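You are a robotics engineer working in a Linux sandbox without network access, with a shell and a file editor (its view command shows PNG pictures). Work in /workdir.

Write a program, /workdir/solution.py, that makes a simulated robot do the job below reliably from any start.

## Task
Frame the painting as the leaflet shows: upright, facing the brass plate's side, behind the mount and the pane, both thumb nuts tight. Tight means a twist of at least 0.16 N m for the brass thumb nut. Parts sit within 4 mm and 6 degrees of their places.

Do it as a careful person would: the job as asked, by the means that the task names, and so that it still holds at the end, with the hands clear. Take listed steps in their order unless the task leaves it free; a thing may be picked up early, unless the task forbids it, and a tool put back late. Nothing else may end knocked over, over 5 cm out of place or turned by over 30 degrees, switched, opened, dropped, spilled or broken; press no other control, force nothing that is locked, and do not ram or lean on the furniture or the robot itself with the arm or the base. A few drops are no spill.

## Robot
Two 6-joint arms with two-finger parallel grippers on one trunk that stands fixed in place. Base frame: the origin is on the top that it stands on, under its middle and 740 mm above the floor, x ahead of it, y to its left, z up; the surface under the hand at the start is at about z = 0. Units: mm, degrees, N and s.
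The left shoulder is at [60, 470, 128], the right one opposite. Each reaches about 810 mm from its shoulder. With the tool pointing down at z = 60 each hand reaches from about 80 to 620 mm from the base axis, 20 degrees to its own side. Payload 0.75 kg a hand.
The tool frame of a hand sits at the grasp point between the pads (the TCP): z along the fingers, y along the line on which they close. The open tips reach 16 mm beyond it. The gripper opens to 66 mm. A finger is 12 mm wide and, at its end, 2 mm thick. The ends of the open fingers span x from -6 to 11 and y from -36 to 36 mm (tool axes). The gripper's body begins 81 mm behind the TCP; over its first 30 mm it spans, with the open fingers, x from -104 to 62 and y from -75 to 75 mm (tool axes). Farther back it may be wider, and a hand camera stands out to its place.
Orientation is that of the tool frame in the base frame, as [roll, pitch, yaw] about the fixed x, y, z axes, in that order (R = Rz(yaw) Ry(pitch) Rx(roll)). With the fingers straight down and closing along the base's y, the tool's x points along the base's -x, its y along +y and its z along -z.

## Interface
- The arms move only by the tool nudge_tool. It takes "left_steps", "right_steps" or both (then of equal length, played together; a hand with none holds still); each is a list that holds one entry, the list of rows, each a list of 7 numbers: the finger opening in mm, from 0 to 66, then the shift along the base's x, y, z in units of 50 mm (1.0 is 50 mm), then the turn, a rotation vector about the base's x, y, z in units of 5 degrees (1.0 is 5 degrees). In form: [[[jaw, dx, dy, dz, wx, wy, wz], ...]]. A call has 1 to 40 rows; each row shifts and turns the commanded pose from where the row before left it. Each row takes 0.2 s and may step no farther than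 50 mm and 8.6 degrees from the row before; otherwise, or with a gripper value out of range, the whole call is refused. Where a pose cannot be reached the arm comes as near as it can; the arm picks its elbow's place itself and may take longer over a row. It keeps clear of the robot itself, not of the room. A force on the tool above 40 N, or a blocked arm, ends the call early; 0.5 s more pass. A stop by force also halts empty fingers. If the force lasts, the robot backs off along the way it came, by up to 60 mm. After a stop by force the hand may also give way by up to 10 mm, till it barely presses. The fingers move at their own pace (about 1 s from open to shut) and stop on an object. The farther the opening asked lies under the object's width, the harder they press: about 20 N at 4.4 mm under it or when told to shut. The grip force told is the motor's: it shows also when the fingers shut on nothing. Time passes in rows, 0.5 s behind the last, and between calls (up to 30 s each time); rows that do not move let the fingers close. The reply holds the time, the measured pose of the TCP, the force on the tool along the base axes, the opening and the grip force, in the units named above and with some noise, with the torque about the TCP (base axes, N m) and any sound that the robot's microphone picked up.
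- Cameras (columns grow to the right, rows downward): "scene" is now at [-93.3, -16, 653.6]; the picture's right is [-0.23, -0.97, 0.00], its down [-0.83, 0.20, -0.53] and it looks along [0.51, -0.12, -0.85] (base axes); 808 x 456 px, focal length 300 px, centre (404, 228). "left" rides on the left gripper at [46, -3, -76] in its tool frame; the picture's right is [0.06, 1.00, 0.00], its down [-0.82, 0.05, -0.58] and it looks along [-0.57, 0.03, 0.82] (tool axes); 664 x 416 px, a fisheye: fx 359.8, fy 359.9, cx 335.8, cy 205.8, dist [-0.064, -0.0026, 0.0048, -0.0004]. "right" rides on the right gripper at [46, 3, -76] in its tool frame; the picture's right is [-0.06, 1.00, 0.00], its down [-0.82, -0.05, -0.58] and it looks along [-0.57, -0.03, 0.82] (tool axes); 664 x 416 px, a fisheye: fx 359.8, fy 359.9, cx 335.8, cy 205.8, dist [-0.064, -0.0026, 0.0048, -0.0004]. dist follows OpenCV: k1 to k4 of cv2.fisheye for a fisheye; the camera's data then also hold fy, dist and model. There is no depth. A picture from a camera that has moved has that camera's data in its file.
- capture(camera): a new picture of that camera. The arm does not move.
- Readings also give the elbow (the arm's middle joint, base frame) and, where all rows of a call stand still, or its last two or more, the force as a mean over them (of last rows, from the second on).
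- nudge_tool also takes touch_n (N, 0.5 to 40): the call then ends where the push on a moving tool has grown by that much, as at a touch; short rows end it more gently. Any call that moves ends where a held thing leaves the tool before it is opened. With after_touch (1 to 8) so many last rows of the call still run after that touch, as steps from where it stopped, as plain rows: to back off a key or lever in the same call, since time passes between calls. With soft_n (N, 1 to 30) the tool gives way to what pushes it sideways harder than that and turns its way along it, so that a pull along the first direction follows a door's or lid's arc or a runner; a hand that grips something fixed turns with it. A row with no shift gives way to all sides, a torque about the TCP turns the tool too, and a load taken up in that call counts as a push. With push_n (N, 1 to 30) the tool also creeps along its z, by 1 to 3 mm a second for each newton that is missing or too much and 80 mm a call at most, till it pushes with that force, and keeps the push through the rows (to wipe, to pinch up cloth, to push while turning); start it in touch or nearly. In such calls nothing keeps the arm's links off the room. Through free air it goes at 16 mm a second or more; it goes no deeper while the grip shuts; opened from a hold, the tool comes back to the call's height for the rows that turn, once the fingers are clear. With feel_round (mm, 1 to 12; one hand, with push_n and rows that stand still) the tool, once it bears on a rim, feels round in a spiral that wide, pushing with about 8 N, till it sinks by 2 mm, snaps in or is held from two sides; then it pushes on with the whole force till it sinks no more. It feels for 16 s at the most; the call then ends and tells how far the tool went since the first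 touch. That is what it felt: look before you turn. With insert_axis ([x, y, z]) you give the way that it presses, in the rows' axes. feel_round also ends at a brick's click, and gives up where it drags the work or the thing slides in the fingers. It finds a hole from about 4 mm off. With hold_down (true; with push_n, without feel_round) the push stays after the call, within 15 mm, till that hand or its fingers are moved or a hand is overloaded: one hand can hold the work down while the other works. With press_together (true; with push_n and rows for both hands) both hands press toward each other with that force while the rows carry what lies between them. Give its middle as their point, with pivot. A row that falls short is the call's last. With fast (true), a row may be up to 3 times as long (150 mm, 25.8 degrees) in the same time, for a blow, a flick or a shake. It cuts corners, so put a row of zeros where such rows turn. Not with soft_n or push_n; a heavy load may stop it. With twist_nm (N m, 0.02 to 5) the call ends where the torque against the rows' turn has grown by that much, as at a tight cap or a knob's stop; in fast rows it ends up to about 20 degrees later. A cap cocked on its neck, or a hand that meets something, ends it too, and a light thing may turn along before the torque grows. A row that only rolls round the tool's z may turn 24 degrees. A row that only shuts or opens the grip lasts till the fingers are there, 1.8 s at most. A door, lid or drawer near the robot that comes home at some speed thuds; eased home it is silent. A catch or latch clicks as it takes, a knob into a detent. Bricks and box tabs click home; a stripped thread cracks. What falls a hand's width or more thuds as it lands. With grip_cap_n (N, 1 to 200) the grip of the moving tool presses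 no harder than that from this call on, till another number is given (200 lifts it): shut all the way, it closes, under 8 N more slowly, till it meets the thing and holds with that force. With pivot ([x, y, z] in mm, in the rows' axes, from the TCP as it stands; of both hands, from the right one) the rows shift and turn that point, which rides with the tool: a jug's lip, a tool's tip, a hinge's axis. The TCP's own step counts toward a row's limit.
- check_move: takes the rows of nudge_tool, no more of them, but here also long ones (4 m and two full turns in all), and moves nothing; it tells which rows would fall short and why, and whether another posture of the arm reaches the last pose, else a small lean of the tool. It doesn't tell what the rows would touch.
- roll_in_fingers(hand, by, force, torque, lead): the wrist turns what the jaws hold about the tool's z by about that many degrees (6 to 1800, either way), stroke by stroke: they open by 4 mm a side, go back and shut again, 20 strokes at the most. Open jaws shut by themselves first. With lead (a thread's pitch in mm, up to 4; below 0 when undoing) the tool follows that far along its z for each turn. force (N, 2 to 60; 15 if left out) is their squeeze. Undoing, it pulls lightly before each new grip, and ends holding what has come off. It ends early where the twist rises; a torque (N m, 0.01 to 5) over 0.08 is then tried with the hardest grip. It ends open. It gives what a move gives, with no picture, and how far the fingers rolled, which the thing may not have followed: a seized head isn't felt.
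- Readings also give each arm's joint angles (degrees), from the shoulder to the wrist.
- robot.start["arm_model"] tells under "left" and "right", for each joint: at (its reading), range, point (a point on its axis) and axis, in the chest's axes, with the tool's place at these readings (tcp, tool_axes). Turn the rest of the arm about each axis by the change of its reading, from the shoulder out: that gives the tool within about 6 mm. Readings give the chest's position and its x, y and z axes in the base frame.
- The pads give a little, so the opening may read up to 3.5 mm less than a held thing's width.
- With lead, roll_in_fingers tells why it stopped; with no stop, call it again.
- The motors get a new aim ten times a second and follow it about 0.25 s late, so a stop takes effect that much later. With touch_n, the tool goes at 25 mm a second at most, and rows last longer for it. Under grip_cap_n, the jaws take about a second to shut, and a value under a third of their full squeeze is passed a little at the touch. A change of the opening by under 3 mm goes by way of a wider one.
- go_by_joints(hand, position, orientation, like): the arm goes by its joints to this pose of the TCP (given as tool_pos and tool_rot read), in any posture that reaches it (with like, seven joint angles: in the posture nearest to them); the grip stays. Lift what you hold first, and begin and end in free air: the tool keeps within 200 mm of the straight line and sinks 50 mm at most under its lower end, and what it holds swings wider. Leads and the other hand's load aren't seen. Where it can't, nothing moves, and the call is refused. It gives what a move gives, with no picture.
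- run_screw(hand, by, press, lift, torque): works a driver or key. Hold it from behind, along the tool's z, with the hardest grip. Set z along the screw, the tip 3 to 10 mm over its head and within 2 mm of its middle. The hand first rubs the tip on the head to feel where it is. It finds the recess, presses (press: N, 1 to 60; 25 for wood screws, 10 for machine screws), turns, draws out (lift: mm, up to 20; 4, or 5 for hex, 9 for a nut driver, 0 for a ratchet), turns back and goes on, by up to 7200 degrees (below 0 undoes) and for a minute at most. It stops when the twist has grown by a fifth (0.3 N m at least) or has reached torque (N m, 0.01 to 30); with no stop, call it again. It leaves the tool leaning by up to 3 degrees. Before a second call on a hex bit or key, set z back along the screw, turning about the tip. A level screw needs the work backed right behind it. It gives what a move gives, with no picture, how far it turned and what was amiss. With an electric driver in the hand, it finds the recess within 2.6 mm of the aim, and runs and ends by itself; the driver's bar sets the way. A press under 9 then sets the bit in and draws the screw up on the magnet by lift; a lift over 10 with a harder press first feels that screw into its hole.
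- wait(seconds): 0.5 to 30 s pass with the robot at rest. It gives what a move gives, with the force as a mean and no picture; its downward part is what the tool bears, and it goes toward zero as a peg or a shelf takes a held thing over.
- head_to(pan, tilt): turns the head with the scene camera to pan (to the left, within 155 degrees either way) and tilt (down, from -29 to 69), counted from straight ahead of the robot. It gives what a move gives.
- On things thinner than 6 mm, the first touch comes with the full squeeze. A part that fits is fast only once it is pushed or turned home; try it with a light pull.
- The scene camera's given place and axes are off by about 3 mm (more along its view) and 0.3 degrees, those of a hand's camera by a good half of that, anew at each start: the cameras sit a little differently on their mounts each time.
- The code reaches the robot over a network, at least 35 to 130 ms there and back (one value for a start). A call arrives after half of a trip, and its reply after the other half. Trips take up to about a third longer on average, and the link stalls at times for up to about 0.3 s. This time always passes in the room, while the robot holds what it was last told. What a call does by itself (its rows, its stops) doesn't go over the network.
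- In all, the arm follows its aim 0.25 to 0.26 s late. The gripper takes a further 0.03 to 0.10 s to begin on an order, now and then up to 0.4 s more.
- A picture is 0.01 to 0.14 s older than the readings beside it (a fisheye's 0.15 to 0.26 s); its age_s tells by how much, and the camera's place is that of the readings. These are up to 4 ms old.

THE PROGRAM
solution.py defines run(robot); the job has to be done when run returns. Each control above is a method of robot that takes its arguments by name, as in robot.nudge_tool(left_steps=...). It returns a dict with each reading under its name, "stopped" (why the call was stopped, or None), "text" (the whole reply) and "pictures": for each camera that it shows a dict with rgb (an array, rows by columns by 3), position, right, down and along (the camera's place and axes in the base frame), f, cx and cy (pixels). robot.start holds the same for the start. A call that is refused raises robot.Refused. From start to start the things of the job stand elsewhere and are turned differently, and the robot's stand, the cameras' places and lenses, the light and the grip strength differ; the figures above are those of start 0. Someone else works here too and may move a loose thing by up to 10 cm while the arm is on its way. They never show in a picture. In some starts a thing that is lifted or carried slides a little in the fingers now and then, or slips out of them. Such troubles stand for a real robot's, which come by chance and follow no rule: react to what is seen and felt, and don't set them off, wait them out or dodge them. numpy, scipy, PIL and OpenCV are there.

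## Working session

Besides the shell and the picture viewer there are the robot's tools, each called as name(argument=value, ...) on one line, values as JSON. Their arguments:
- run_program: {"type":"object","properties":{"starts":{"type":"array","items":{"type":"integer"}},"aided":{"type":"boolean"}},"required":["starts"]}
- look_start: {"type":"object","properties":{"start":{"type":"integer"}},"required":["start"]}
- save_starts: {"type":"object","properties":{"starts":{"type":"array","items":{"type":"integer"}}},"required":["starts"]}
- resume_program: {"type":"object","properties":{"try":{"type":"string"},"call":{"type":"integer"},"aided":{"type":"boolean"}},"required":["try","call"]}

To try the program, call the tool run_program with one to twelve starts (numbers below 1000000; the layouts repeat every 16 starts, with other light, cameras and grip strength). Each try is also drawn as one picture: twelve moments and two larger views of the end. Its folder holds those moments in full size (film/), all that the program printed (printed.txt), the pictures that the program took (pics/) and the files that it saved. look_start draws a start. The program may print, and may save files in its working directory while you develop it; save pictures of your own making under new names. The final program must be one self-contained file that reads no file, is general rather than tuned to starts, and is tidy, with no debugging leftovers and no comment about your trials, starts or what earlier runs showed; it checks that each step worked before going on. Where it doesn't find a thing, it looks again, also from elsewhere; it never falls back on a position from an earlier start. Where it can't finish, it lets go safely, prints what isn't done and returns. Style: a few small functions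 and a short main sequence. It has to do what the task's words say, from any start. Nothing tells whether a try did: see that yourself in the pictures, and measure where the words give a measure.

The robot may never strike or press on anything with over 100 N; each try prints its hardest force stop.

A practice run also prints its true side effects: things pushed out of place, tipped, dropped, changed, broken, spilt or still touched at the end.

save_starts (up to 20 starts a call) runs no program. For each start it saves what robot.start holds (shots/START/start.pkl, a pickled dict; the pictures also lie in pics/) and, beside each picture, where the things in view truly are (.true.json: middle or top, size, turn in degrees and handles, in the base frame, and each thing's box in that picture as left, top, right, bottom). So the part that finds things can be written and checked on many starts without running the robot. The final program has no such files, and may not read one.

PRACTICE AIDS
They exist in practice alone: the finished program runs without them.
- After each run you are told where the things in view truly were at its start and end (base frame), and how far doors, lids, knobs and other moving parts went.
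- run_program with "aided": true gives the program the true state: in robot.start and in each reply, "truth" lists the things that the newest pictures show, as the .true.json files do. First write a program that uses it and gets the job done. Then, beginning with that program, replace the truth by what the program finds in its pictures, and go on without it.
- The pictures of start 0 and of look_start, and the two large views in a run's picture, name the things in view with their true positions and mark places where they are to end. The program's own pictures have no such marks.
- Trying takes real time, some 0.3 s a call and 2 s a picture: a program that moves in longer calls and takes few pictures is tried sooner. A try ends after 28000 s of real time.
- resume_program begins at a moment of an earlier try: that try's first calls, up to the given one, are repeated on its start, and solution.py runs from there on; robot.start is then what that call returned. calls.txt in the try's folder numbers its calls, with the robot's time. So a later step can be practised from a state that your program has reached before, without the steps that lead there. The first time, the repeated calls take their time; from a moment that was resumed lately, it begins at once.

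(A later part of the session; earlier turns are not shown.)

View /workdir/pics/a.png

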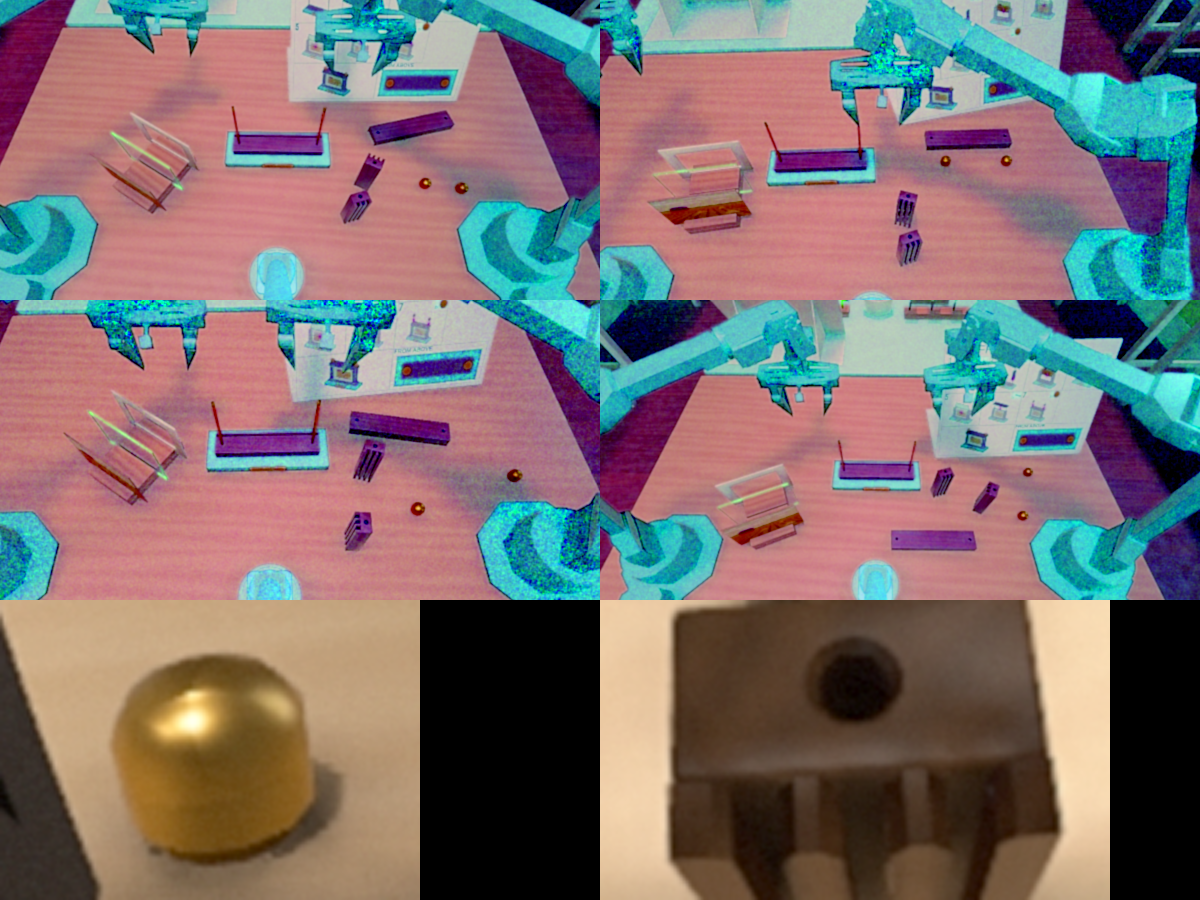

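```bash
cd /workdir; mkdir -p src; cat > src/a_shapes.py <<'EOF'
"""Assemble the box frame: sides, painting, mount, pane, top rail and two thumb nuts.

Models of the parts are fitted to the edges in the pictures. One Kalman filter holds the poses
of all things together with the errors of the arms and cameras. Lengths are mm, angles degrees.
"""
from functools import cached_property
from itertools import product
from math import acos, atan2, cos, degrees, hypot, radians, sin

import cv2
import numpy as np
from scipy.linalg import block_diag
from scipy.spatial.transform import Rotation
from scipy.special import expit

norm = np.linalg.norm


class Trouble(Exception):
    """A step did not work out; it may be tried again."""


# ---------------------------------------------------------------- poses (4 x 4 matrices)

def shift(x=0.0, y=0.0, z=0.0):
    T = np.eye(4)
    T[:3, 3] = x, y, z
    return T


def turn(axis, angle):
    i, j = {"x": (1, 2), "y": (2, 0), "z": (0, 1)}[axis]
    T = np.eye(4)
    T[i, i] = T[j, j] = cos(radians(angle))
    T[j, i] = sin(radians(angle))
    T[i, j] = -T[j, i]
    return T


def inverse(T):
    U = np.eye(4)
    U[:3, :3] = T[:3, :3].T
    U[:3, 3] = -T[:3, 3] @ T[:3, :3]
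    return U


def apply(T, points):
    return np.asarray(points, float) @ T[:3, :3].T + T[:3, 3]


def twist(x):
    """The pose for a shift and a rotation vector."""
    T = shift(*x[:3])
    T[:3, :3] = cv2.Rodrigues(np.radians(np.asarray(x[3:], float)))[0]
    return T


def untwist(T):
    return np.r_[T[:3, 3], Rotation.from_matrix(T[:3, :3]).as_rotvec(degrees=True)]


def lean(T):
    """The angle between a pose's z axis and the vertical."""
    return degrees(acos(min(1.0, abs(T[2, 2]))))


def grid(*axes):
    return np.array(list(product(*axes)), float)


DOWN = turn("y", 180)


class Boxes:
    """A set of posed boxes, given as (pose, [(low corner, high corner), ...]) pairs."""

    def __init__(self, groups):
        items = [(T, np.array(box, float)) for T, boxes in groups for box in boxes]
        self.poses = np.array([T @ shift(*box.mean(0)) for T, box in items]).reshape(-1, 4, 4)
        self.half = np.array([abs(box[1] - box[0]) / 2 for _, box in items]).reshape(-1, 1, 3)

    def local(self, points):
        return (points - self.poses[:, None, :3, 3]) @ self.poses[:, :3, :3]

    def distance(self, points):
        gap = np.maximum(abs(self.local(points)) - self.half, 0)
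        return np.sqrt((gap * gap).sum(-1).min(initial=1e6))

    def hide(self, points, eye, margin):
        """Which of the points the boxes, grown by the margin, hide from the eye."""
        start = self.local(points)
        way = self.local(eye[None]) - start + 1e-9
        a, b = (-self.half - margin - start) / way, (self.half + margin - start) / way
        near, far = np.minimum(a, b).max(-1), np.maximum(a, b).min(-1)
        return ((near < far) & (far > 0) & (near < 1)).any(0)

    def corners(self):
        signs = grid((-1, 1), (-1, 1), (-1, 1))
        return [apply(T, signs * half) for T, half in zip(self.poses, self.half)]


def skin(boxes, step):
    """Points on the faces of the boxes, at most a step apart."""
    found = []
    for low, high in boxes:
        points = grid(*(np.linspace(a, b, int(np.ceil(abs(b - a) / step)) + 1) for a, b in zip(low, high)))
        found.append(points[(np.isclose(points, low) | np.isclose(points, high)).any(1)])
    return np.vstack(found)


# ---------------------------------------------------------------- the parts
# Each origin is at the part's foot. The frame's x runs from its brass plate to its back.

ROD_Y, ROD_TOP, SILL = 86.5, 166.0, 34.0
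SIDE_HEIGHT, SHEET_HEIGHT, RAIL_HEIGHT, LIP = 104.0, 102.0, 21.0, 5.0
GROOVE_PITCH, SLOT_PITCH, SLOT_FLOOR = 9.4, 55.0, 14.0


class Shape:
    """What is known of a part: its bulk, its edges, its colours and where it can be gripped."""

    def __init__(self, boxes=(), hull=None, dark=True):
        self.boxes = list(boxes)
        self.hull = hull or self.boxes
        self.dark = dark
        self.edges = np.zeros((0, 4, 3))
        self.bars = np.zeros((0, 7))
        self.dome = None
        self.tints = []
        self.grips = []
        self.tips = np.zeros((1, 3))

    def line(self, a, b, count, face=(0, 0, 0), other_face=(0, 0, 0)):
        """An edge from a to b; the face vectors lead from it across the faces that meet there."""
        a, b = np.array(a, float), np.array(b, float)
        along = (b - a) / norm(b - a)
        new = [(a + t * (b - a), along, face, other_face) for t in np.arange(1, count + 1) / (count + 1)]
        self.edges = np.vstack([self.edges, new])

    def outline(self, low, high, counts):
        """The twelve edges of a box."""
        box = np.array([low, high], float)
        for axis, i, j in product(range(3), (0, 1), (0, 1)):
            u, v = (axis + 1) % 3, (axis + 2) % 3
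            ends, faces = box.copy(), np.zeros((2, 3))
            ends[:, u], ends[:, v] = box[i, u], box[j, v]
            faces[0, u], faces[1, v] = box[1 - i, u] - box[i, u], box[1 - j, v] - box[j, v]
            if counts[axis]:
                self.line(*ends, counts[axis], *faces)

    def hole(self, centre, radius, count):
        for angle in np.arange(count) * 360 / count:
            out, along = turn("z", angle)[:3, :2].T
            self.edges = np.vstack([self.edges, [(centre + radius * out, along, -radius * out, -radius * out)]])

    def bar(self, a, b, radius, count):
        along = np.subtract(b, a) / norm(np.subtract(b, a))
        self.bars = np.vstack([self.bars, [[*p, *along, radius] for p in np.linspace(a, b, count)]])

    def grip(self, point, width, opening, headings, tilts, cost=0.0):
        for heading, tilt in product(headings, tilts):
            pose = shift(*point) @ turn("z", heading) @ turn("y", -tilt) @ DOWN
            self.grips.append(Grip(pose, width, opening, cost + (tilt / 35) ** 2))

    def samples(self, eye, pixel):
        """The edge points as seen from the eye: place, direction and the two face vectors."""
        found = [self.edges]
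        if len(self.bars):
            at, along = self.bars[:, :3], self.bars[:, 3:6]
            across = np.cross(along, at - eye)
            across *= np.maximum(self.bars[:, 6:], 1.1 * pixel) / norm(across, axis=1, keepdims=True)
            found += [np.stack([at + s * across, along, -2 * s * across, -2 * s * across], 1) for s in (1, -1)]
        if self.dome is not None:
            sight = self.dome.mean(0) - eye
            sight /= norm(sight)
            u, v = np.linalg.svd(sight[None])[2][1:]
            angles = np.arange(36) * np.pi / 18
            out = np.outer(np.cos(angles), u) + np.outer(np.sin(angles), v)
            rays = self.dome - eye
            at = self.dome[(rays @ out.T / (rays @ sight)[:, None]).argmax(0)]
            found.append(np.stack([at, np.cross(sight, out), -10 * out, -10 * out], 1))
        return np.vstack(found)

    @cached_property
    def skin(self):
        return skin(self.hull, 14)


class Grip:
    """A pose of the tool in a part's frame, with the part's width there and the opening to come with."""

    def __init__(self, pose, width, opening, cost):
        self.pose, self.width, self.opening, self.cost = pose, width, opening, cost


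TILTS = (0, 10, -10, 20, -20, 28, -28, 36, -36)


def plinth_shape():
    slate = (-42.9, -118, 0), (42.9, 118, 20)
    rods = [((-1.8, y - 1.8, SILL), (1.8, y + 1.8, ROD_TOP)) for y in (ROD_Y, -ROD_Y)]
    lips = [((s * 20, -99, SILL), (s * 22, 99, 38.8)) for s in (1, -1)]
    shape = Shape([slate, ((-22, -99, 20), (22, 99, SILL))] + lips + rods,
                  [slate, ((-22, -99, 20), (22, 99, 39))] + rods)
    shape.outline(*slate, (10, 20, 2))
    for s in (1, -1):
        shape.line((s * 22, -99, 20), (s * 22, 99, 20), 16, (s * 21, 0, 0), (0, 0, 19))
        shape.line((s * 22, -99, 38.8), (s * 22, 99, 38.8), 16)
        shape.line((-18, s * 99, 20), (18, s * 99, 20), 5, (0, s * 19, 0), (0, 0, 14))
        shape.line((-18, s * 99, SILL), (18, s * 99, SILL), 5)
        shape.bar((0, s * ROD_Y, 42), (0, s * ROD_Y, 162), 2.55, 14)
    shape.tints = [("slate", grid((-38, 0, 38), (-112, 112), [20])), ("slate", grid([-35], (-70, 0, 70), [20])),
                   ("walnut", grid((-15, 15), (-93, -50, 0, 50, 93), [35])), ("brass", grid([-43], (-15, 0, 15), [10]))]
    shape.dark = False
    return shape


def side_shape():
    top = SIDE_HEIGHT
    ribs = [(-17, -11.6), (-7.2, -2.2), (2.2, 7.2), (11.6, 17)]
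    shape = Shape([((-8.5, -17, 0), (8.5, 17, top))] + [((-16.5, a, 0), (-8.5, b, top - 3)) for a, b in ribs]
                  + [((-16.5, s * 14, 0), (-8.5, s * 17, top)) for s in (1, -1)],
                  [((-16.5, -17, 0), (8.5, 17, top))])
    for z, along in ((0, (0, 0, top)), (top, (0, 0, -top))):
        shape.line((8.5, -17, z), (8.5, 17, z), 9, (-17, 0, 0), along)
        shape.hole(np.array([0, 0, z]), 3.9, 10)
        for s in (1, -1):
            shape.line((-16.5, s * 17, z), (8.5, s * 17, z), 7, (0, -s * 34, 0), along)
            shape.line((-16.5, s * 14, z), (-16.5, s * 17, z), 1, (25, 0, 0), along)
            shape.line((-16.5, s * 3.7, z), (-16.5, s * 5.7, z), 1, (25, 0, 0), along)
        for y in (-GROOVE_PITCH, 0, GROOVE_PITCH):
            shape.line((-8.5, y - 2, z), (-8.5, y + 2, z), 1, (17, 0, 0), along)
    for s in (1, -1):
        shape.line((8.5, s * 17, 0), (8.5, s * 17, top), 12, (-25, 0, 0), (0, -s * 34, 0))
        shape.line((-16.5, s * 17, 0), (-16.5, s * 17, top), 12, (25, 0, 0), (0, -s * 34, 0))
        for y, rib in ((2.2, 5), (7.2, -5), (11.6, 5.4)):
            shape.line((-16.5, s * y, 0), (-16.5, s * y, top), 4, (0, s * rib, 0), (0, -s * rib, 0))
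    shape.tints = [("walnut", grid((-14, -4, 6), (-14, 0, 14), (3, 27, 52, 77, 101)))]
    shape.grip((-3, 0, top - 10), 34, 58, (0, 180), TILTS)
    shape.grip((-4, 0, top - 10), 25, 50, (90, 270), (0, 15, -15), cost=4)
    return shape


def sheet_shape(kind):
    top = SHEET_HEIGHT
    plate = (-1.5, -76, 0), (1.5, 76, top)
    shape = Shape([plate] if kind == "painting" else [], [plate], dark=False)
    if kind == "pane":
        for z in (1, top - 1):
            shape.bar((0, -72, z), (0, 72, z), 1.5, 13)
        for y in (-75, 75):
            shape.bar((0, y, 5), (0, y, top - 5), 1.5, 9)
        shape.tints = [("glass", grid([0], np.linspace(-72, 72, 9), [top - 1]))]
    else:
        shape.outline(*plate, (1, 18, 13))
    if kind == "mount":
        shape.outline((-1.5, -55, 18), (1.5, 55, top - 18), (0, 9, 6))
        shape.boxes = [((-1.5, s * 55, 0), (1.5, s * 76, top)) for s in (1, -1)]
        shape.boxes += [((-1.5, -76, z), (1.5, 76, z + 18)) for z in (0, top - 18)]
        shape.tints = [("cream", np.vstack([grid([0], (-70, -35, 0, 35, 70), [94]), grid([0], (-68, 68), (50, 72))]))]
    if kind == "painting":
        shape.tints = [("brass", grid([-1.5], (-70, -35, 0, 35, 70), (24, 42)))]
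    shape.grip((0, 0, top - 2), 3, 24, (90, 270), TILTS)
    shape.tips = grid([0], (-73, 73), [0])
    return shape


def rail_shape():
    top = RAIL_HEIGHT
    lips = [((s * 20, -99, 0), (s * 22, 99, LIP + 1)) for s in (1, -1)]
    shape = Shape([((-22, -99, LIP), (22, 99, top))] + lips, [((-22, -99, 0), (22, 99, top))])
    for s in (1, -1):
        shape.hole(np.array([0, s * ROD_Y, top]), 3.5, 8)
        shape.line((s * 22, -99, top), (s * 22, 99, top), 24, (-s * 44, 0, 0), (0, 0, -top))
        shape.line((s * 22, -99, 0), (s * 22, 99, 0), 18, (-s * 44, 0, 0), (0, 0, top))
        shape.line((-22, s * 99, top), (22, s * 99, top), 9, (0, -s * 99, 0), (0, 0, LIP - top))
        shape.line((-18, s * 99, LIP), (18, s * 99, LIP), 6, (0, -s * 99, 0), (0, 0, top - LIP))
        for t in (1, -1):
            shape.line((s * 22, t * 99, 0), (s * 22, t * 99, top), 3, (-s * 44, 0, 0), (0, -t * 99, 0))
    shape.tints = [("walnut", grid((-19, 0, 19), np.linspace(-96, 96, 7), (3, 19)))]
    shape.grip((0, 0, top), 44, 66, (90, 270), TILTS)
    shape.tips = grid([0], (-ROD_Y, ROD_Y), [LIP])
    return shape


def nut_shape():
    shape = Shape([((-8, -8, 0), (8, 8, 17))], [((-12, -12, 0), (12, 12, 21))], dark=False)
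    profile = [(11, 0), (12, 1)] + [(12 * cos(a), 14 + 7 * sin(a)) for a in np.linspace(0, np.pi / 2, 10)]
    shape.dome = np.array([(r * cos(a), r * sin(a), z) for r, z in profile for a in np.arange(48) * np.pi / 24])
    shape.tints = [("brass", np.vstack([grid((-6, 6), (-6, 6), (5, 13)), grid([0], (-8, 8), [9])]))]
    shape.grip((0, 0, 19.5), 24, 48, range(0, 360, 30), [0])
    return shape


def block_shape():
    box = (-75, -50, 0), (75, 50, 30)
    shape = Shape([box], dark=False)
    shape.outline(*box, (12, 10, 2))
    return shape


def leaflet_shape():
    depth, height = 135, 265
    steps = [((depth * k / 8, -210, 0), (193, 210, height * (k + 1) / 8)) for k in range(8)]
    shape = Shape([], steps, dark=False)
    corners = [(0, -210, 1), (0, 210, 1), (depth, 210, height), (depth, -210, height)]
    for a, b in zip(corners, corners[1:] + corners[:1]):
        shape.line(a, b, 20)
    shape.tints = [("paper", np.array([(depth * t, y, height * t) for t in np.linspace(0.02, 0.98, 7)
                                       for y in (-204, -100, 0, 100, 204) if abs(y) > 200 or t < 0.1 or t > 0.9]))]
    return shape


def finger_outline(opening, side):
    """A finger's outline as its hand's camera sees it, in tool axes."""
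    points = [(24, 62, -36), (24, 17, -33), (17.6, 21.8, -29.4), (8.4, 2.7, 16), (9.2, 0.1, 16.6), (-1.4, 0, 16.3),
              (-15.5, 3.9, -22.9), (-24.6, 6.4, -47.6), (-33, 8.5, -72), (-10, 62, -72)]
    return (np.array(points) + (0, opening / 2, 0)) * (1, side, 1)


def fingers_shape(opening):
    shape = Shape(dark=False)
    for side, (k, count) in product((1, -1), ((2, 14), (4, 5), (5, 10), (6, 8))):
        shape.line(*finger_outline(opening, side)[k:k + 2], count)
    return shape


def joined(parts):
    """One shape out of (pose, shape) pairs."""
    whole = Shape(dark=False)
    for T, shape in parts:
        offset = T[:3, 3]
        whole.boxes += [np.array(box) + offset for box in shape.boxes]
        whole.edges = np.vstack([whole.edges, shape.edges + np.vstack([offset, np.zeros((3, 3))])])
        whole.bars = np.vstack([whole.bars, shape.bars + np.r_[offset, np.zeros(4)]])
        whole.tints += [(tint, points + offset) for tint, points in shape.tints]
    return whole


EOF
cat > src/b_vision.py <<'EOF'
# ---------------------------------------------------------------- pictures

class View:
    """One picture with its lens, and the camera that took it."""

    def __init__(self, picture, camera):
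        self.camera = camera
        self.focal = np.array([picture["f"], picture.get("fy", picture["f"])])
        self.centre = np.array([picture["cx"], picture["cy"]])
        self.lens = picture["dist"] if picture.get("model") == "fisheye" else None
        self.image = cv2.GaussianBlur(np.asarray(picture["rgb"], np.float32), (0, 0), 0.7)
        self.size = np.array(self.image.shape[1::-1])
        self.free = np.zeros(self.image.shape[:2], np.uint8)
        self.free[4:-4, 4:-4] = 1

    def bend(self, angle):
        square = angle * angle
        return 1 + square * np.polyval(self.lens[::-1], square)

    def project(self, points):
        """Pixels of points given in the camera's axes."""
        if self.lens is None:
            return points[..., :2] / np.maximum(points[..., 2:], 1) * self.focal + self.centre
        radius = norm(points[..., :2], axis=-1, keepdims=True) + 1e-9
        angle = np.arctan2(radius, points[..., 2:])
        return points[..., :2] * angle * self.bend(np.minimum(angle, 1.5)) / radius * self.focal + self.centre

    def on_plane(self, pixels, height):
        """Where the pixels' rays meet a level plane."""
        flat = (pixels - self.centre) / self.focal
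        rays = np.c_[flat, np.ones(len(flat))]
        if self.lens is not None:
            angle = radius = norm(flat, axis=1, keepdims=True) + 1e-9
            for _ in range(8):
                angle = radius / self.bend(angle)
            rays = np.c_[flat / radius * np.sin(angle), np.cos(angle)]
        eye = self.camera.eye()
        rays = rays @ eye[:3, :3].T
        return eye[:3, 3] + rays * (height - eye[2, 3]) / np.minimum(rays[:, 2:], -1e-3)

    def pixels(self, points):
        return self.project(apply(inverse(self.camera.eye()), points))

    def read(self, layer, pixels):
        u = np.clip(np.rint(pixels), 0, self.size - 1).astype(int)
        return layer[u[..., 1], u[..., 0]]

    def cover(self, outline):
        """Leave out what lies behind an outline given in the camera's axes."""
        dense = np.vstack([np.linspace(a, b, 6) for a, b in zip(outline, np.roll(outline, -1, 0))])
        polygon = [np.rint(self.project(dense)).astype(np.int32)]
        cv2.fillPoly(self.free, polygon, 0)
        cv2.polylines(self.free, polygon, True, 0, 7)

    @cached_property
    def slopes(self):
        """The colour gradients at three scales, coarse to fine."""
        levels = []
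        for blur in (3.0, 1.7, 0.8):
            smooth = cv2.GaussianBlur(np.log(self.image + 25), (0, 0), blur) * hypot(blur, 1) / 8
            levels.append(np.dstack([cv2.Sobel(smooth, -1, 1, 0), cv2.Sobel(smooth, -1, 0, 1)]))
        return levels

    @cached_property
    def tints(self):
        """For each material, how well each pixel's colour fits it, judged against the table's colour."""
        pixels = grid(range(0, self.size[0], 6), range(0, self.size[1], 6))
        x, y, _ = self.on_plane(pixels, 0).T
        bench = (x > 0) & (x < 550) & (abs(y) < 520) & (self.read(self.free, pixels) > 0)
        colours = self.read(self.image, pixels[bench] if bench.sum() > 50 else pixels)
        warmth = colours[:, 0] * 1.5 - colours[:, 2]
        table = np.median(colours[warmth >= np.median(warmth)], 0)
        red, light, blue = np.moveaxis(np.log((self.image + 4) / (table + 4)), -1, 0)
        red, yellow = red - light, light - blue
        grey = expit((-yellow - 0.1) / 0.025)
        return {"walnut": expit((red - 0.06) / 0.025) * expit((-light - 0.3) / 0.08) * expit((0.42 - yellow) / 0.06),
                "brass": expit((yellow - 0.3) / 0.07) * expit((light + 2) / 0.1),
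                "slate": grey * expit((-light - 0.4) / 0.06) * expit((light + 1.4) / 0.1),
                "paper": grey * expit((light + 0.6) / 0.08),
                "cream": expit((-yellow - 0.04) / 0.015) * expit((light + 0.8) / 0.08),
                "glass": expit((0.6 * yellow - red - 0.04) / 0.012) * expit((-red - 0.02) / 0.012)
                * expit((light + 0.9) / 0.08),
                "table": (abs(red) < 0.06) & (abs(yellow) < 0.09) & (light > -0.9)}

    def nearest_edges(self, pixels, normals, darker, spread):
        """For each point, how far along its normal the likeliest edge lies, and how strong it is."""
        reach = np.ceil(2.5 * spread + 1.5)
        steps = np.arange(-reach, reach + 0.1, 0.5)
        sideways = normals[:, None, None, ::-1] * (1, -1) * np.array([-1.3, 0, 1.3])[:, None, None]
        where = pixels[:, None, None] + normals[:, None, None] * steps[:, None] + sideways
        strips = cv2.remap(self.image, where.reshape(len(pixels), -1, 2).astype(np.float32), None,
                           cv2.INTER_CUBIC, borderMode=cv2.BORDER_REPLICATE).reshape(len(pixels), 3, -1, 3).mean(1)
        slope = strips[:, 2:] - strips[:, :-2]
        size = norm(slope, axis=-1)
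        middle = size[:, 1:-1]
        strength = middle / (middle + 3 + 0.035 * strips[:, 2:-2].mean(-1))
        strength = strength * np.where(slope[:, 1:-1].sum(-1) * darker[:, None] > 0, 0.6, 1)
        peaks = (middle > size[:, :-2]) & (middle >= size[:, 2:])
        score = peaks * strength ** 2 * np.exp(-0.5 * (steps[2:-2] / spread) ** 2)
        i, j = np.arange(len(pixels)), score.argmax(1)
        a, b, c = size[i, j], size[i, j + 1], size[i, j + 2]
        offset = steps[j + 2] + 0.25 * np.clip((a - c) / (a - 2 * b + c - 1e-9), -1, 1)
        return offset, strength[i, j] * (score[i, j] > 0.015)


class Fit:
    """A shape's pose in one view, found from a guess (in camera axes) and that guess's covariance."""

    def __init__(self, view, shape, guess, covariance, screens):
        self.view, self.shape, self.guess, self.screens = view, shape, guess, screens
        self.root = np.linalg.cholesky(covariance + 1e-6 * np.eye(6))
        self.bulk = Boxes([(np.eye(4), shape.boxes)])
        self.eye = view.camera.eye()
        self.pose, self.quality, self.count, self.share = guess, 0.0, 0, 0.0
        self.rows = self.misses = None

    def edges(self, pose):
        """The visible edge points: pixels, normals, their darker side and their motion with the pose."""
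        view, eye = self.view, inverse(pose)[:3, 3]
        samples = self.shape.samples(eye, norm(eye) / view.focal[0])
        at, along, face, other_face = np.moveaxis(samples[~self.bulk.hide(samples[:, 0], eye, -0.2)], 1, 0)
        pixels = view.project(apply(pose, at))

        def motion(way):
            return (view.project(apply(pose, at + 0.02 * way)) - pixels) / 0.02

        normals = motion(along)[:, ::-1] * (-1, 1)
        normals /= norm(normals, axis=1, keepdims=True) + 1e-9
        a, b = (motion(face) * normals).sum(1), (motion(other_face) * normals).sum(1)
        distinct = (a * b >= 0) | (np.minimum(abs(a), abs(b)) > 3)
        keep = distinct & (view.read(view.free, pixels) > 0)
        keep &= ~self.screens.hide(apply(self.eye @ pose, at), self.eye[:3, 3], 0.5)
        darker = np.sign(a) * (a * b > 0) * self.shape.dark
        ways = list(np.eye(3)) + [np.cross(np.radians(axis), at) for axis in np.eye(3)]
        flow = np.stack([motion(way) for way in ways], -1)
        return pixels[keep], normals[keep], darker[keep], flow[keep], keep.sum() / max(distinct.sum(), 1)

    def candidates(self, draws):
        """Poses worth refining, from a random search that narrows from coarse to fine."""
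        pixels, normals, darker, flow, _ = self.edges(self.guess)
        if len(pixels) < 8:
            return []
        every = slice(None, None, 1 + len(pixels) // 110)
        pixels, normals, darker, flow = pixels[every], normals[every], darker[every], flow[every] @ self.root
        across = np.einsum("ni,nij->nj", normals, flow)
        _, reach, axes = np.linalg.svd(across / np.sqrt(len(across)), full_matrices=False)
        if reach[0] < 0.8:
            return [self.guess]
        random = np.random.default_rng(0)
        best = np.zeros((1, 6))
        for level, step in ((0 if reach[0] > 4 else 1, 1e3), (1, 3.0), (1, 1.5), (2, 0.8)):
            noise = random.normal(size=(draws, 6)) * np.minimum(step / (reach + 1e-9), 1.2 if step > 9 else 0.4) @ axes
            tries = np.vstack([best, best[random.integers(len(best), size=draws)] + noise])
            slopes = self.view.read(self.view.slopes[level], pixels + np.moveaxis(flow @ tries.T, -1, 0))
            slope = slopes[..., :3] * normals[:, :1] + slopes[..., 3:] * normals[:, 1:]
            size = norm(slope, axis=-1)
            score = (size / (size + 0.12) * np.where(slope.sum(-1) * darker > 0, 0.5, 1)).mean(1)
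            ranked = tries[np.argsort(0.003 * (tries ** 2).sum(1) - score)[:200]]
            best = spaced(ranked, ranked @ axes.T * reach, 1.5, 8)
        return [self.guess] + [self.guess @ twist(self.root @ x) for x in best[:2]]

    def refine(self, pose):
        prior = np.linalg.inv(self.root)
        for spread in (2.2, 1.6, 1.2, 1.0, 1.0):
            pixels, normals, darker, flow, share = self.edges(pose)
            if len(pixels) < 8:
                return
            offsets, strength = self.view.nearest_edges(pixels, normals, darker, spread)
            across = np.einsum("ni,nij->nj", normals, flow)
            drift, misses = prior @ untwist(inverse(self.guess) @ pose), offsets
            for _ in range(3):
                weights = strength / np.hypot(0.5 * spread, misses) / np.sqrt(1 + len(pixels) / 60)
                step = np.linalg.lstsq(np.vstack([across * weights[:, None], prior]),
                                       np.r_[offsets * weights, -drift], rcond=None)[0]
                misses = offsets - across @ step
            pose = pose @ twist(step)
        hits = np.clip(strength / 0.5, 0, 1) ** 2 * np.exp(-0.5 * (misses / 0.7) ** 2)
        quality = hits.sum() / (len(hits) + 4) - 0.004 * norm(drift) ** 2
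        if quality > self.quality:
            self.pose, self.quality, self.count, self.share = pose, quality, len(hits), share
            basis, self.rows = np.linalg.qr(across * weights[:, None])
            self.misses = basis.T @ (misses * weights)

    def solve(self, draws=700):
        for pose in self.candidates(draws):
            self.refine(pose)
        return self


def spaced(items, places, gap, count):
    """The first few items whose places lie at least a gap apart."""
    chosen, left = [], np.arange(len(items))
    while len(left) and len(chosen) < count:
        chosen.append(left[0])
        left = left[norm(places[left] - places[left[0]], axis=1) > gap]
    return items[chosen]


def colour_score(view, shape, pose, open_ground, offsets=np.zeros((1, 3))):
    """How well the colours speak for the shape at the pose moved by each offset, from -1 to 1."""
    total = 0
    for tint, points in shape.tints:
        pixels = view.pixels(apply(pose, points) + offsets[:, None])
        total += ((2 * view.read(view.tints[tint], pixels) - 1) * view.read(open_ground, pixels)).sum(1)
    return total / sum(len(points) for _, points in shape.tints)


def bare_table(view, taken):
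    """The part of the picture that shows the table top and none of the given boxes."""
    table = cv2.morphologyEx(view.tints["table"].astype(np.uint8), cv2.MORPH_OPEN, np.ones((7, 7), np.uint8))
    pixels = np.argwhere(table[::3, ::3])[:, ::-1] * 3
    x, y, _ = view.on_plane(pixels, 0).T
    ground = np.zeros_like(table)
    near = pixels[(x > -200) & (x < 800) & (abs(y) < 700)].astype(np.int32)
    if len(near):
        cv2.fillConvexPoly(ground, cv2.convexHull(near), 1)
    for corners in taken.corners():
        polygon = cv2.convexHull(np.rint(np.clip(view.pixels(corners), -5000, 5000)).astype(np.int32))
        cv2.fillConvexPoly(ground, polygon, 0)
        cv2.polylines(ground, [polygon], True, 0, 2)
    return ground * view.free


def colour_guesses(view, shape, rest, ground, count):
    """The poses on the table at which the colours speak most for the shape, resting as given."""
    tint, points = shape.tints[0]
    anchor = points[len(points) // 2]
    pixels = np.argwhere((view.tints[tint] > 0.5) & (ground > 0))[:, ::-1]
    if not len(pixels):
        return []
    extent = norm(np.ptp(apply(rest, np.vstack([p for _, p in shape.tints]))[:, :2], axis=0))
    step = np.clip(extent / 50, 2.5, 7)
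    spots = np.unique(np.rint(view.on_plane(pixels, apply(rest, anchor)[2]) / step), axis=0) * step
    found = []
    for yaw in np.arange(0, 360, 4 if extent > 100 else 15):
        pose = turn("z", yaw) @ rest
        offsets = (spots - apply(pose, anchor)) * (1, 1, 0)
        scores = colour_score(view, shape, pose, ground, offsets)
        found.append(np.c_[scores, offsets[:, :2], np.full(len(scores), yaw)][scores > 0.15])
    found = np.vstack(found)
    found = found[np.argsort(-found[:, 0])[:4000]]
    heading = np.radians(found[:, 3:]) * (shape.dome is None)
    places = np.c_[found[:, 1:3], np.cos(heading) * extent / 2, np.sin(heading) * extent / 2]
    return [shift(x, y) @ turn("z", yaw) @ rest for _, x, y, yaw in spaced(found, places, 4 * step, count)]


# ---------------------------------------------------------------- what the robot believes

class Belief:
    """A Kalman filter over all small corrections: of the arms, the cameras and the things."""

    def __init__(self):
        self.mean, self.cov = np.zeros(0), np.zeros((0, 0))

    def add(self, sigma):
        part = np.arange(len(self.mean), len(self.mean) + len(sigma))
        self.mean = np.r_[self.mean, np.zeros(len(sigma))]
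        self.cov = block_diag(self.cov, np.diag(np.square(sigma)))
        return part

    def reset(self, part, sigma):
        self.mean[part] = self.cov[part] = self.cov[:, part] = 0
        self.cov[part, part] = np.square(sigma)

    def blur(self, part, covariance):
        self.cov[np.ix_(part, part)] += covariance

    def slope(self, pose, parts):
        """How the result of pose() moves, in its own axes, with each of the named corrections."""
        back, slope = inverse(pose()), np.zeros((6, len(self.mean)))
        for k in np.unique(parts):
            self.mean[k] += 1e-3
            D = back @ pose()
            self.mean[k] -= 1e-3
            slope[:, k] = np.r_[D[:3, 3], np.degrees([D[2, 1], D[0, 2], D[1, 0]])] / 1e-3
        return slope

    def doubt(self, pose, parts):
        slope = self.slope(pose, parts)
        return slope @ self.cov @ slope.T

    def update(self, pose, parts, seen, rows, misses=0.0):
        """Take in that rows times the twist from seen to pose() equals misses, with unit noise."""
        before = self.mean.copy()
        noise = np.eye(len(rows)) + rows @ rows.T * 0.1 ** 2
        for _ in range(3):
            H = rows @ self.slope(pose, parts)
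            gain = np.linalg.solve(H @ self.cov @ H.T + noise, H @ self.cov).T
            news = misses - rows @ untwist(inverse(seen) @ pose()) + H @ (self.mean - before)
            self.mean = before + gain @ news
        kept = np.eye(len(before)) - gain @ H
        self.cov = kept @ self.cov @ kept.T + gain @ noise @ gain.T


class Thing:
    """A part whose pose is known relative to its parent: the table (None), an arm or another thing."""

    def __init__(self, name, shape, belief):
        self.name, self.shape, self.belief = name, shape, belief
        self.part = belief.add(np.ones(6))
        self.parent = self.place = None

    @property
    def known(self):
        return self.place is not None and (not isinstance(self.parent, Thing) or self.parent.known)

    def pose(self):
        local = self.place @ twist(self.belief.mean[self.part])
        return self.parent.pose() @ local if self.parent else local

    def parts(self):
        return np.r_[self.part, self.parent.parts()] if self.parent else self.part

    def put(self, pose, sigma, parent=None, axes=None):
        """Believe it at the pose; the sigmas count along the given axes, by default the base's."""
        self.parent, self.place = parent, inverse(parent.pose()) @ pose if parent else pose
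        self.belief.reset(self.part, np.zeros(6))
        self.belief.blur(self.part, spread(pose, sigma, axes))


def spread(pose, sigma, axes=None):
    """The covariance in a pose's own axes of shifts along, and turns about, other axes."""
    T = inverse(pose) @ (shift(*pose[:3, 3]) if axes is None else axes)
    R = T[:3, :3]
    carry = np.block([[R, np.radians(np.cross(T[:3, 3], R.T).T)], [np.zeros((3, 3)), R]])
    return carry @ np.diag(np.square(sigma)) @ carry.T


EOF
```

```text
(no output)
```

```bash
cd /workdir && ls -la . src dev runs
```

```text
.:
total 44
drwxr-xr-x  8 agent agent 4096 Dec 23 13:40 .
drwxr-xr-x 22 root  root  4096 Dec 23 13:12 ..
drwxr-xr-x  2 agent agent 4096 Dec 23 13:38 dev
drwxr-xr-x  2 agent agent 4096 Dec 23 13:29 pics
drwxr-xr-x  8 agent agent 4096 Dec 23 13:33 runs
drwxr-xr-x 18 agent agent 4096 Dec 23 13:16 shots
-rw-r--r--  1 agent agent 4758 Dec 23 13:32 solution.py
drwxr-xr-x  2 agent agent 4096 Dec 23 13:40 src
drwxr-xr-x  3 agent agent 4096 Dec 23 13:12 start0

dev:
total 264
drwxr-xr-x 2 agent agent   4096 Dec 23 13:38 .
drwxr-xr-x 8 agent agent   4096 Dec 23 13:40 ..
-rw-r--r-- 1 agent agent 213066 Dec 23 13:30 cal1.pkl
-rw-r--r-- 1 agent agent   3940 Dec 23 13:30 cal1.py
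-rw-r--r-- 1 agent agent   1864 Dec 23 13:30 cal2.py
-rw-r--r-- 1 agent agent   2064 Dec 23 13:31 cal3.py
-rw-r--r-- 1 agent agent   1941 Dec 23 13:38 col.py
-rw-r--r-- 1 agent agent   2113 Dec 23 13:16 explib.py
-rw-r--r-- 1 agent agent   2048 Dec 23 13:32 explib2.py
-rw-r--r-- 1 agent agent   2244 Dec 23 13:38 fing.py
-rw-r--r-- 1 agent agent   1652 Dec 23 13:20 kin.py
-rw-r--r-- 1 agent agent    658 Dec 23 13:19 mont.py
-rw-r--r-- 1 agent agent   4718 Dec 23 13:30 vis0.py

runs:
total 32
drwxr-xr-x 8 agent agent 4096 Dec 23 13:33 .
drwxr-xr-x 8 agent agent 4096 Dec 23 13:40 ..
drwxr-xr-x 4 agent agent 4096 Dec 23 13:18 002_start7
drwxr-xr-x 4 agent agent 4096 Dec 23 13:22 003_start7
drwxr-xr-x 4 agent agent 4096 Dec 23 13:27 004_start3
drwxr-xr-x 4 agent agent 4096 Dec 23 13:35 005_start12
drwxr-xr-x 4 agent agent 4096 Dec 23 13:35 005_start14
drwxr-xr-x 4 agent agent 4096 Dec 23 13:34 005_start2

src:
total 44
drwxr-xr-x 2 agent agent  4096 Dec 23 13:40 .
drwxr-xr-x 8 agent agent  4096 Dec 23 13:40 ..
-rw-r--r-- 1 agent agent 14388 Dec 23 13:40 a_shapes.py
-rw-r--r-- 1 agent agent 16675 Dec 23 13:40 b_vision.py
```

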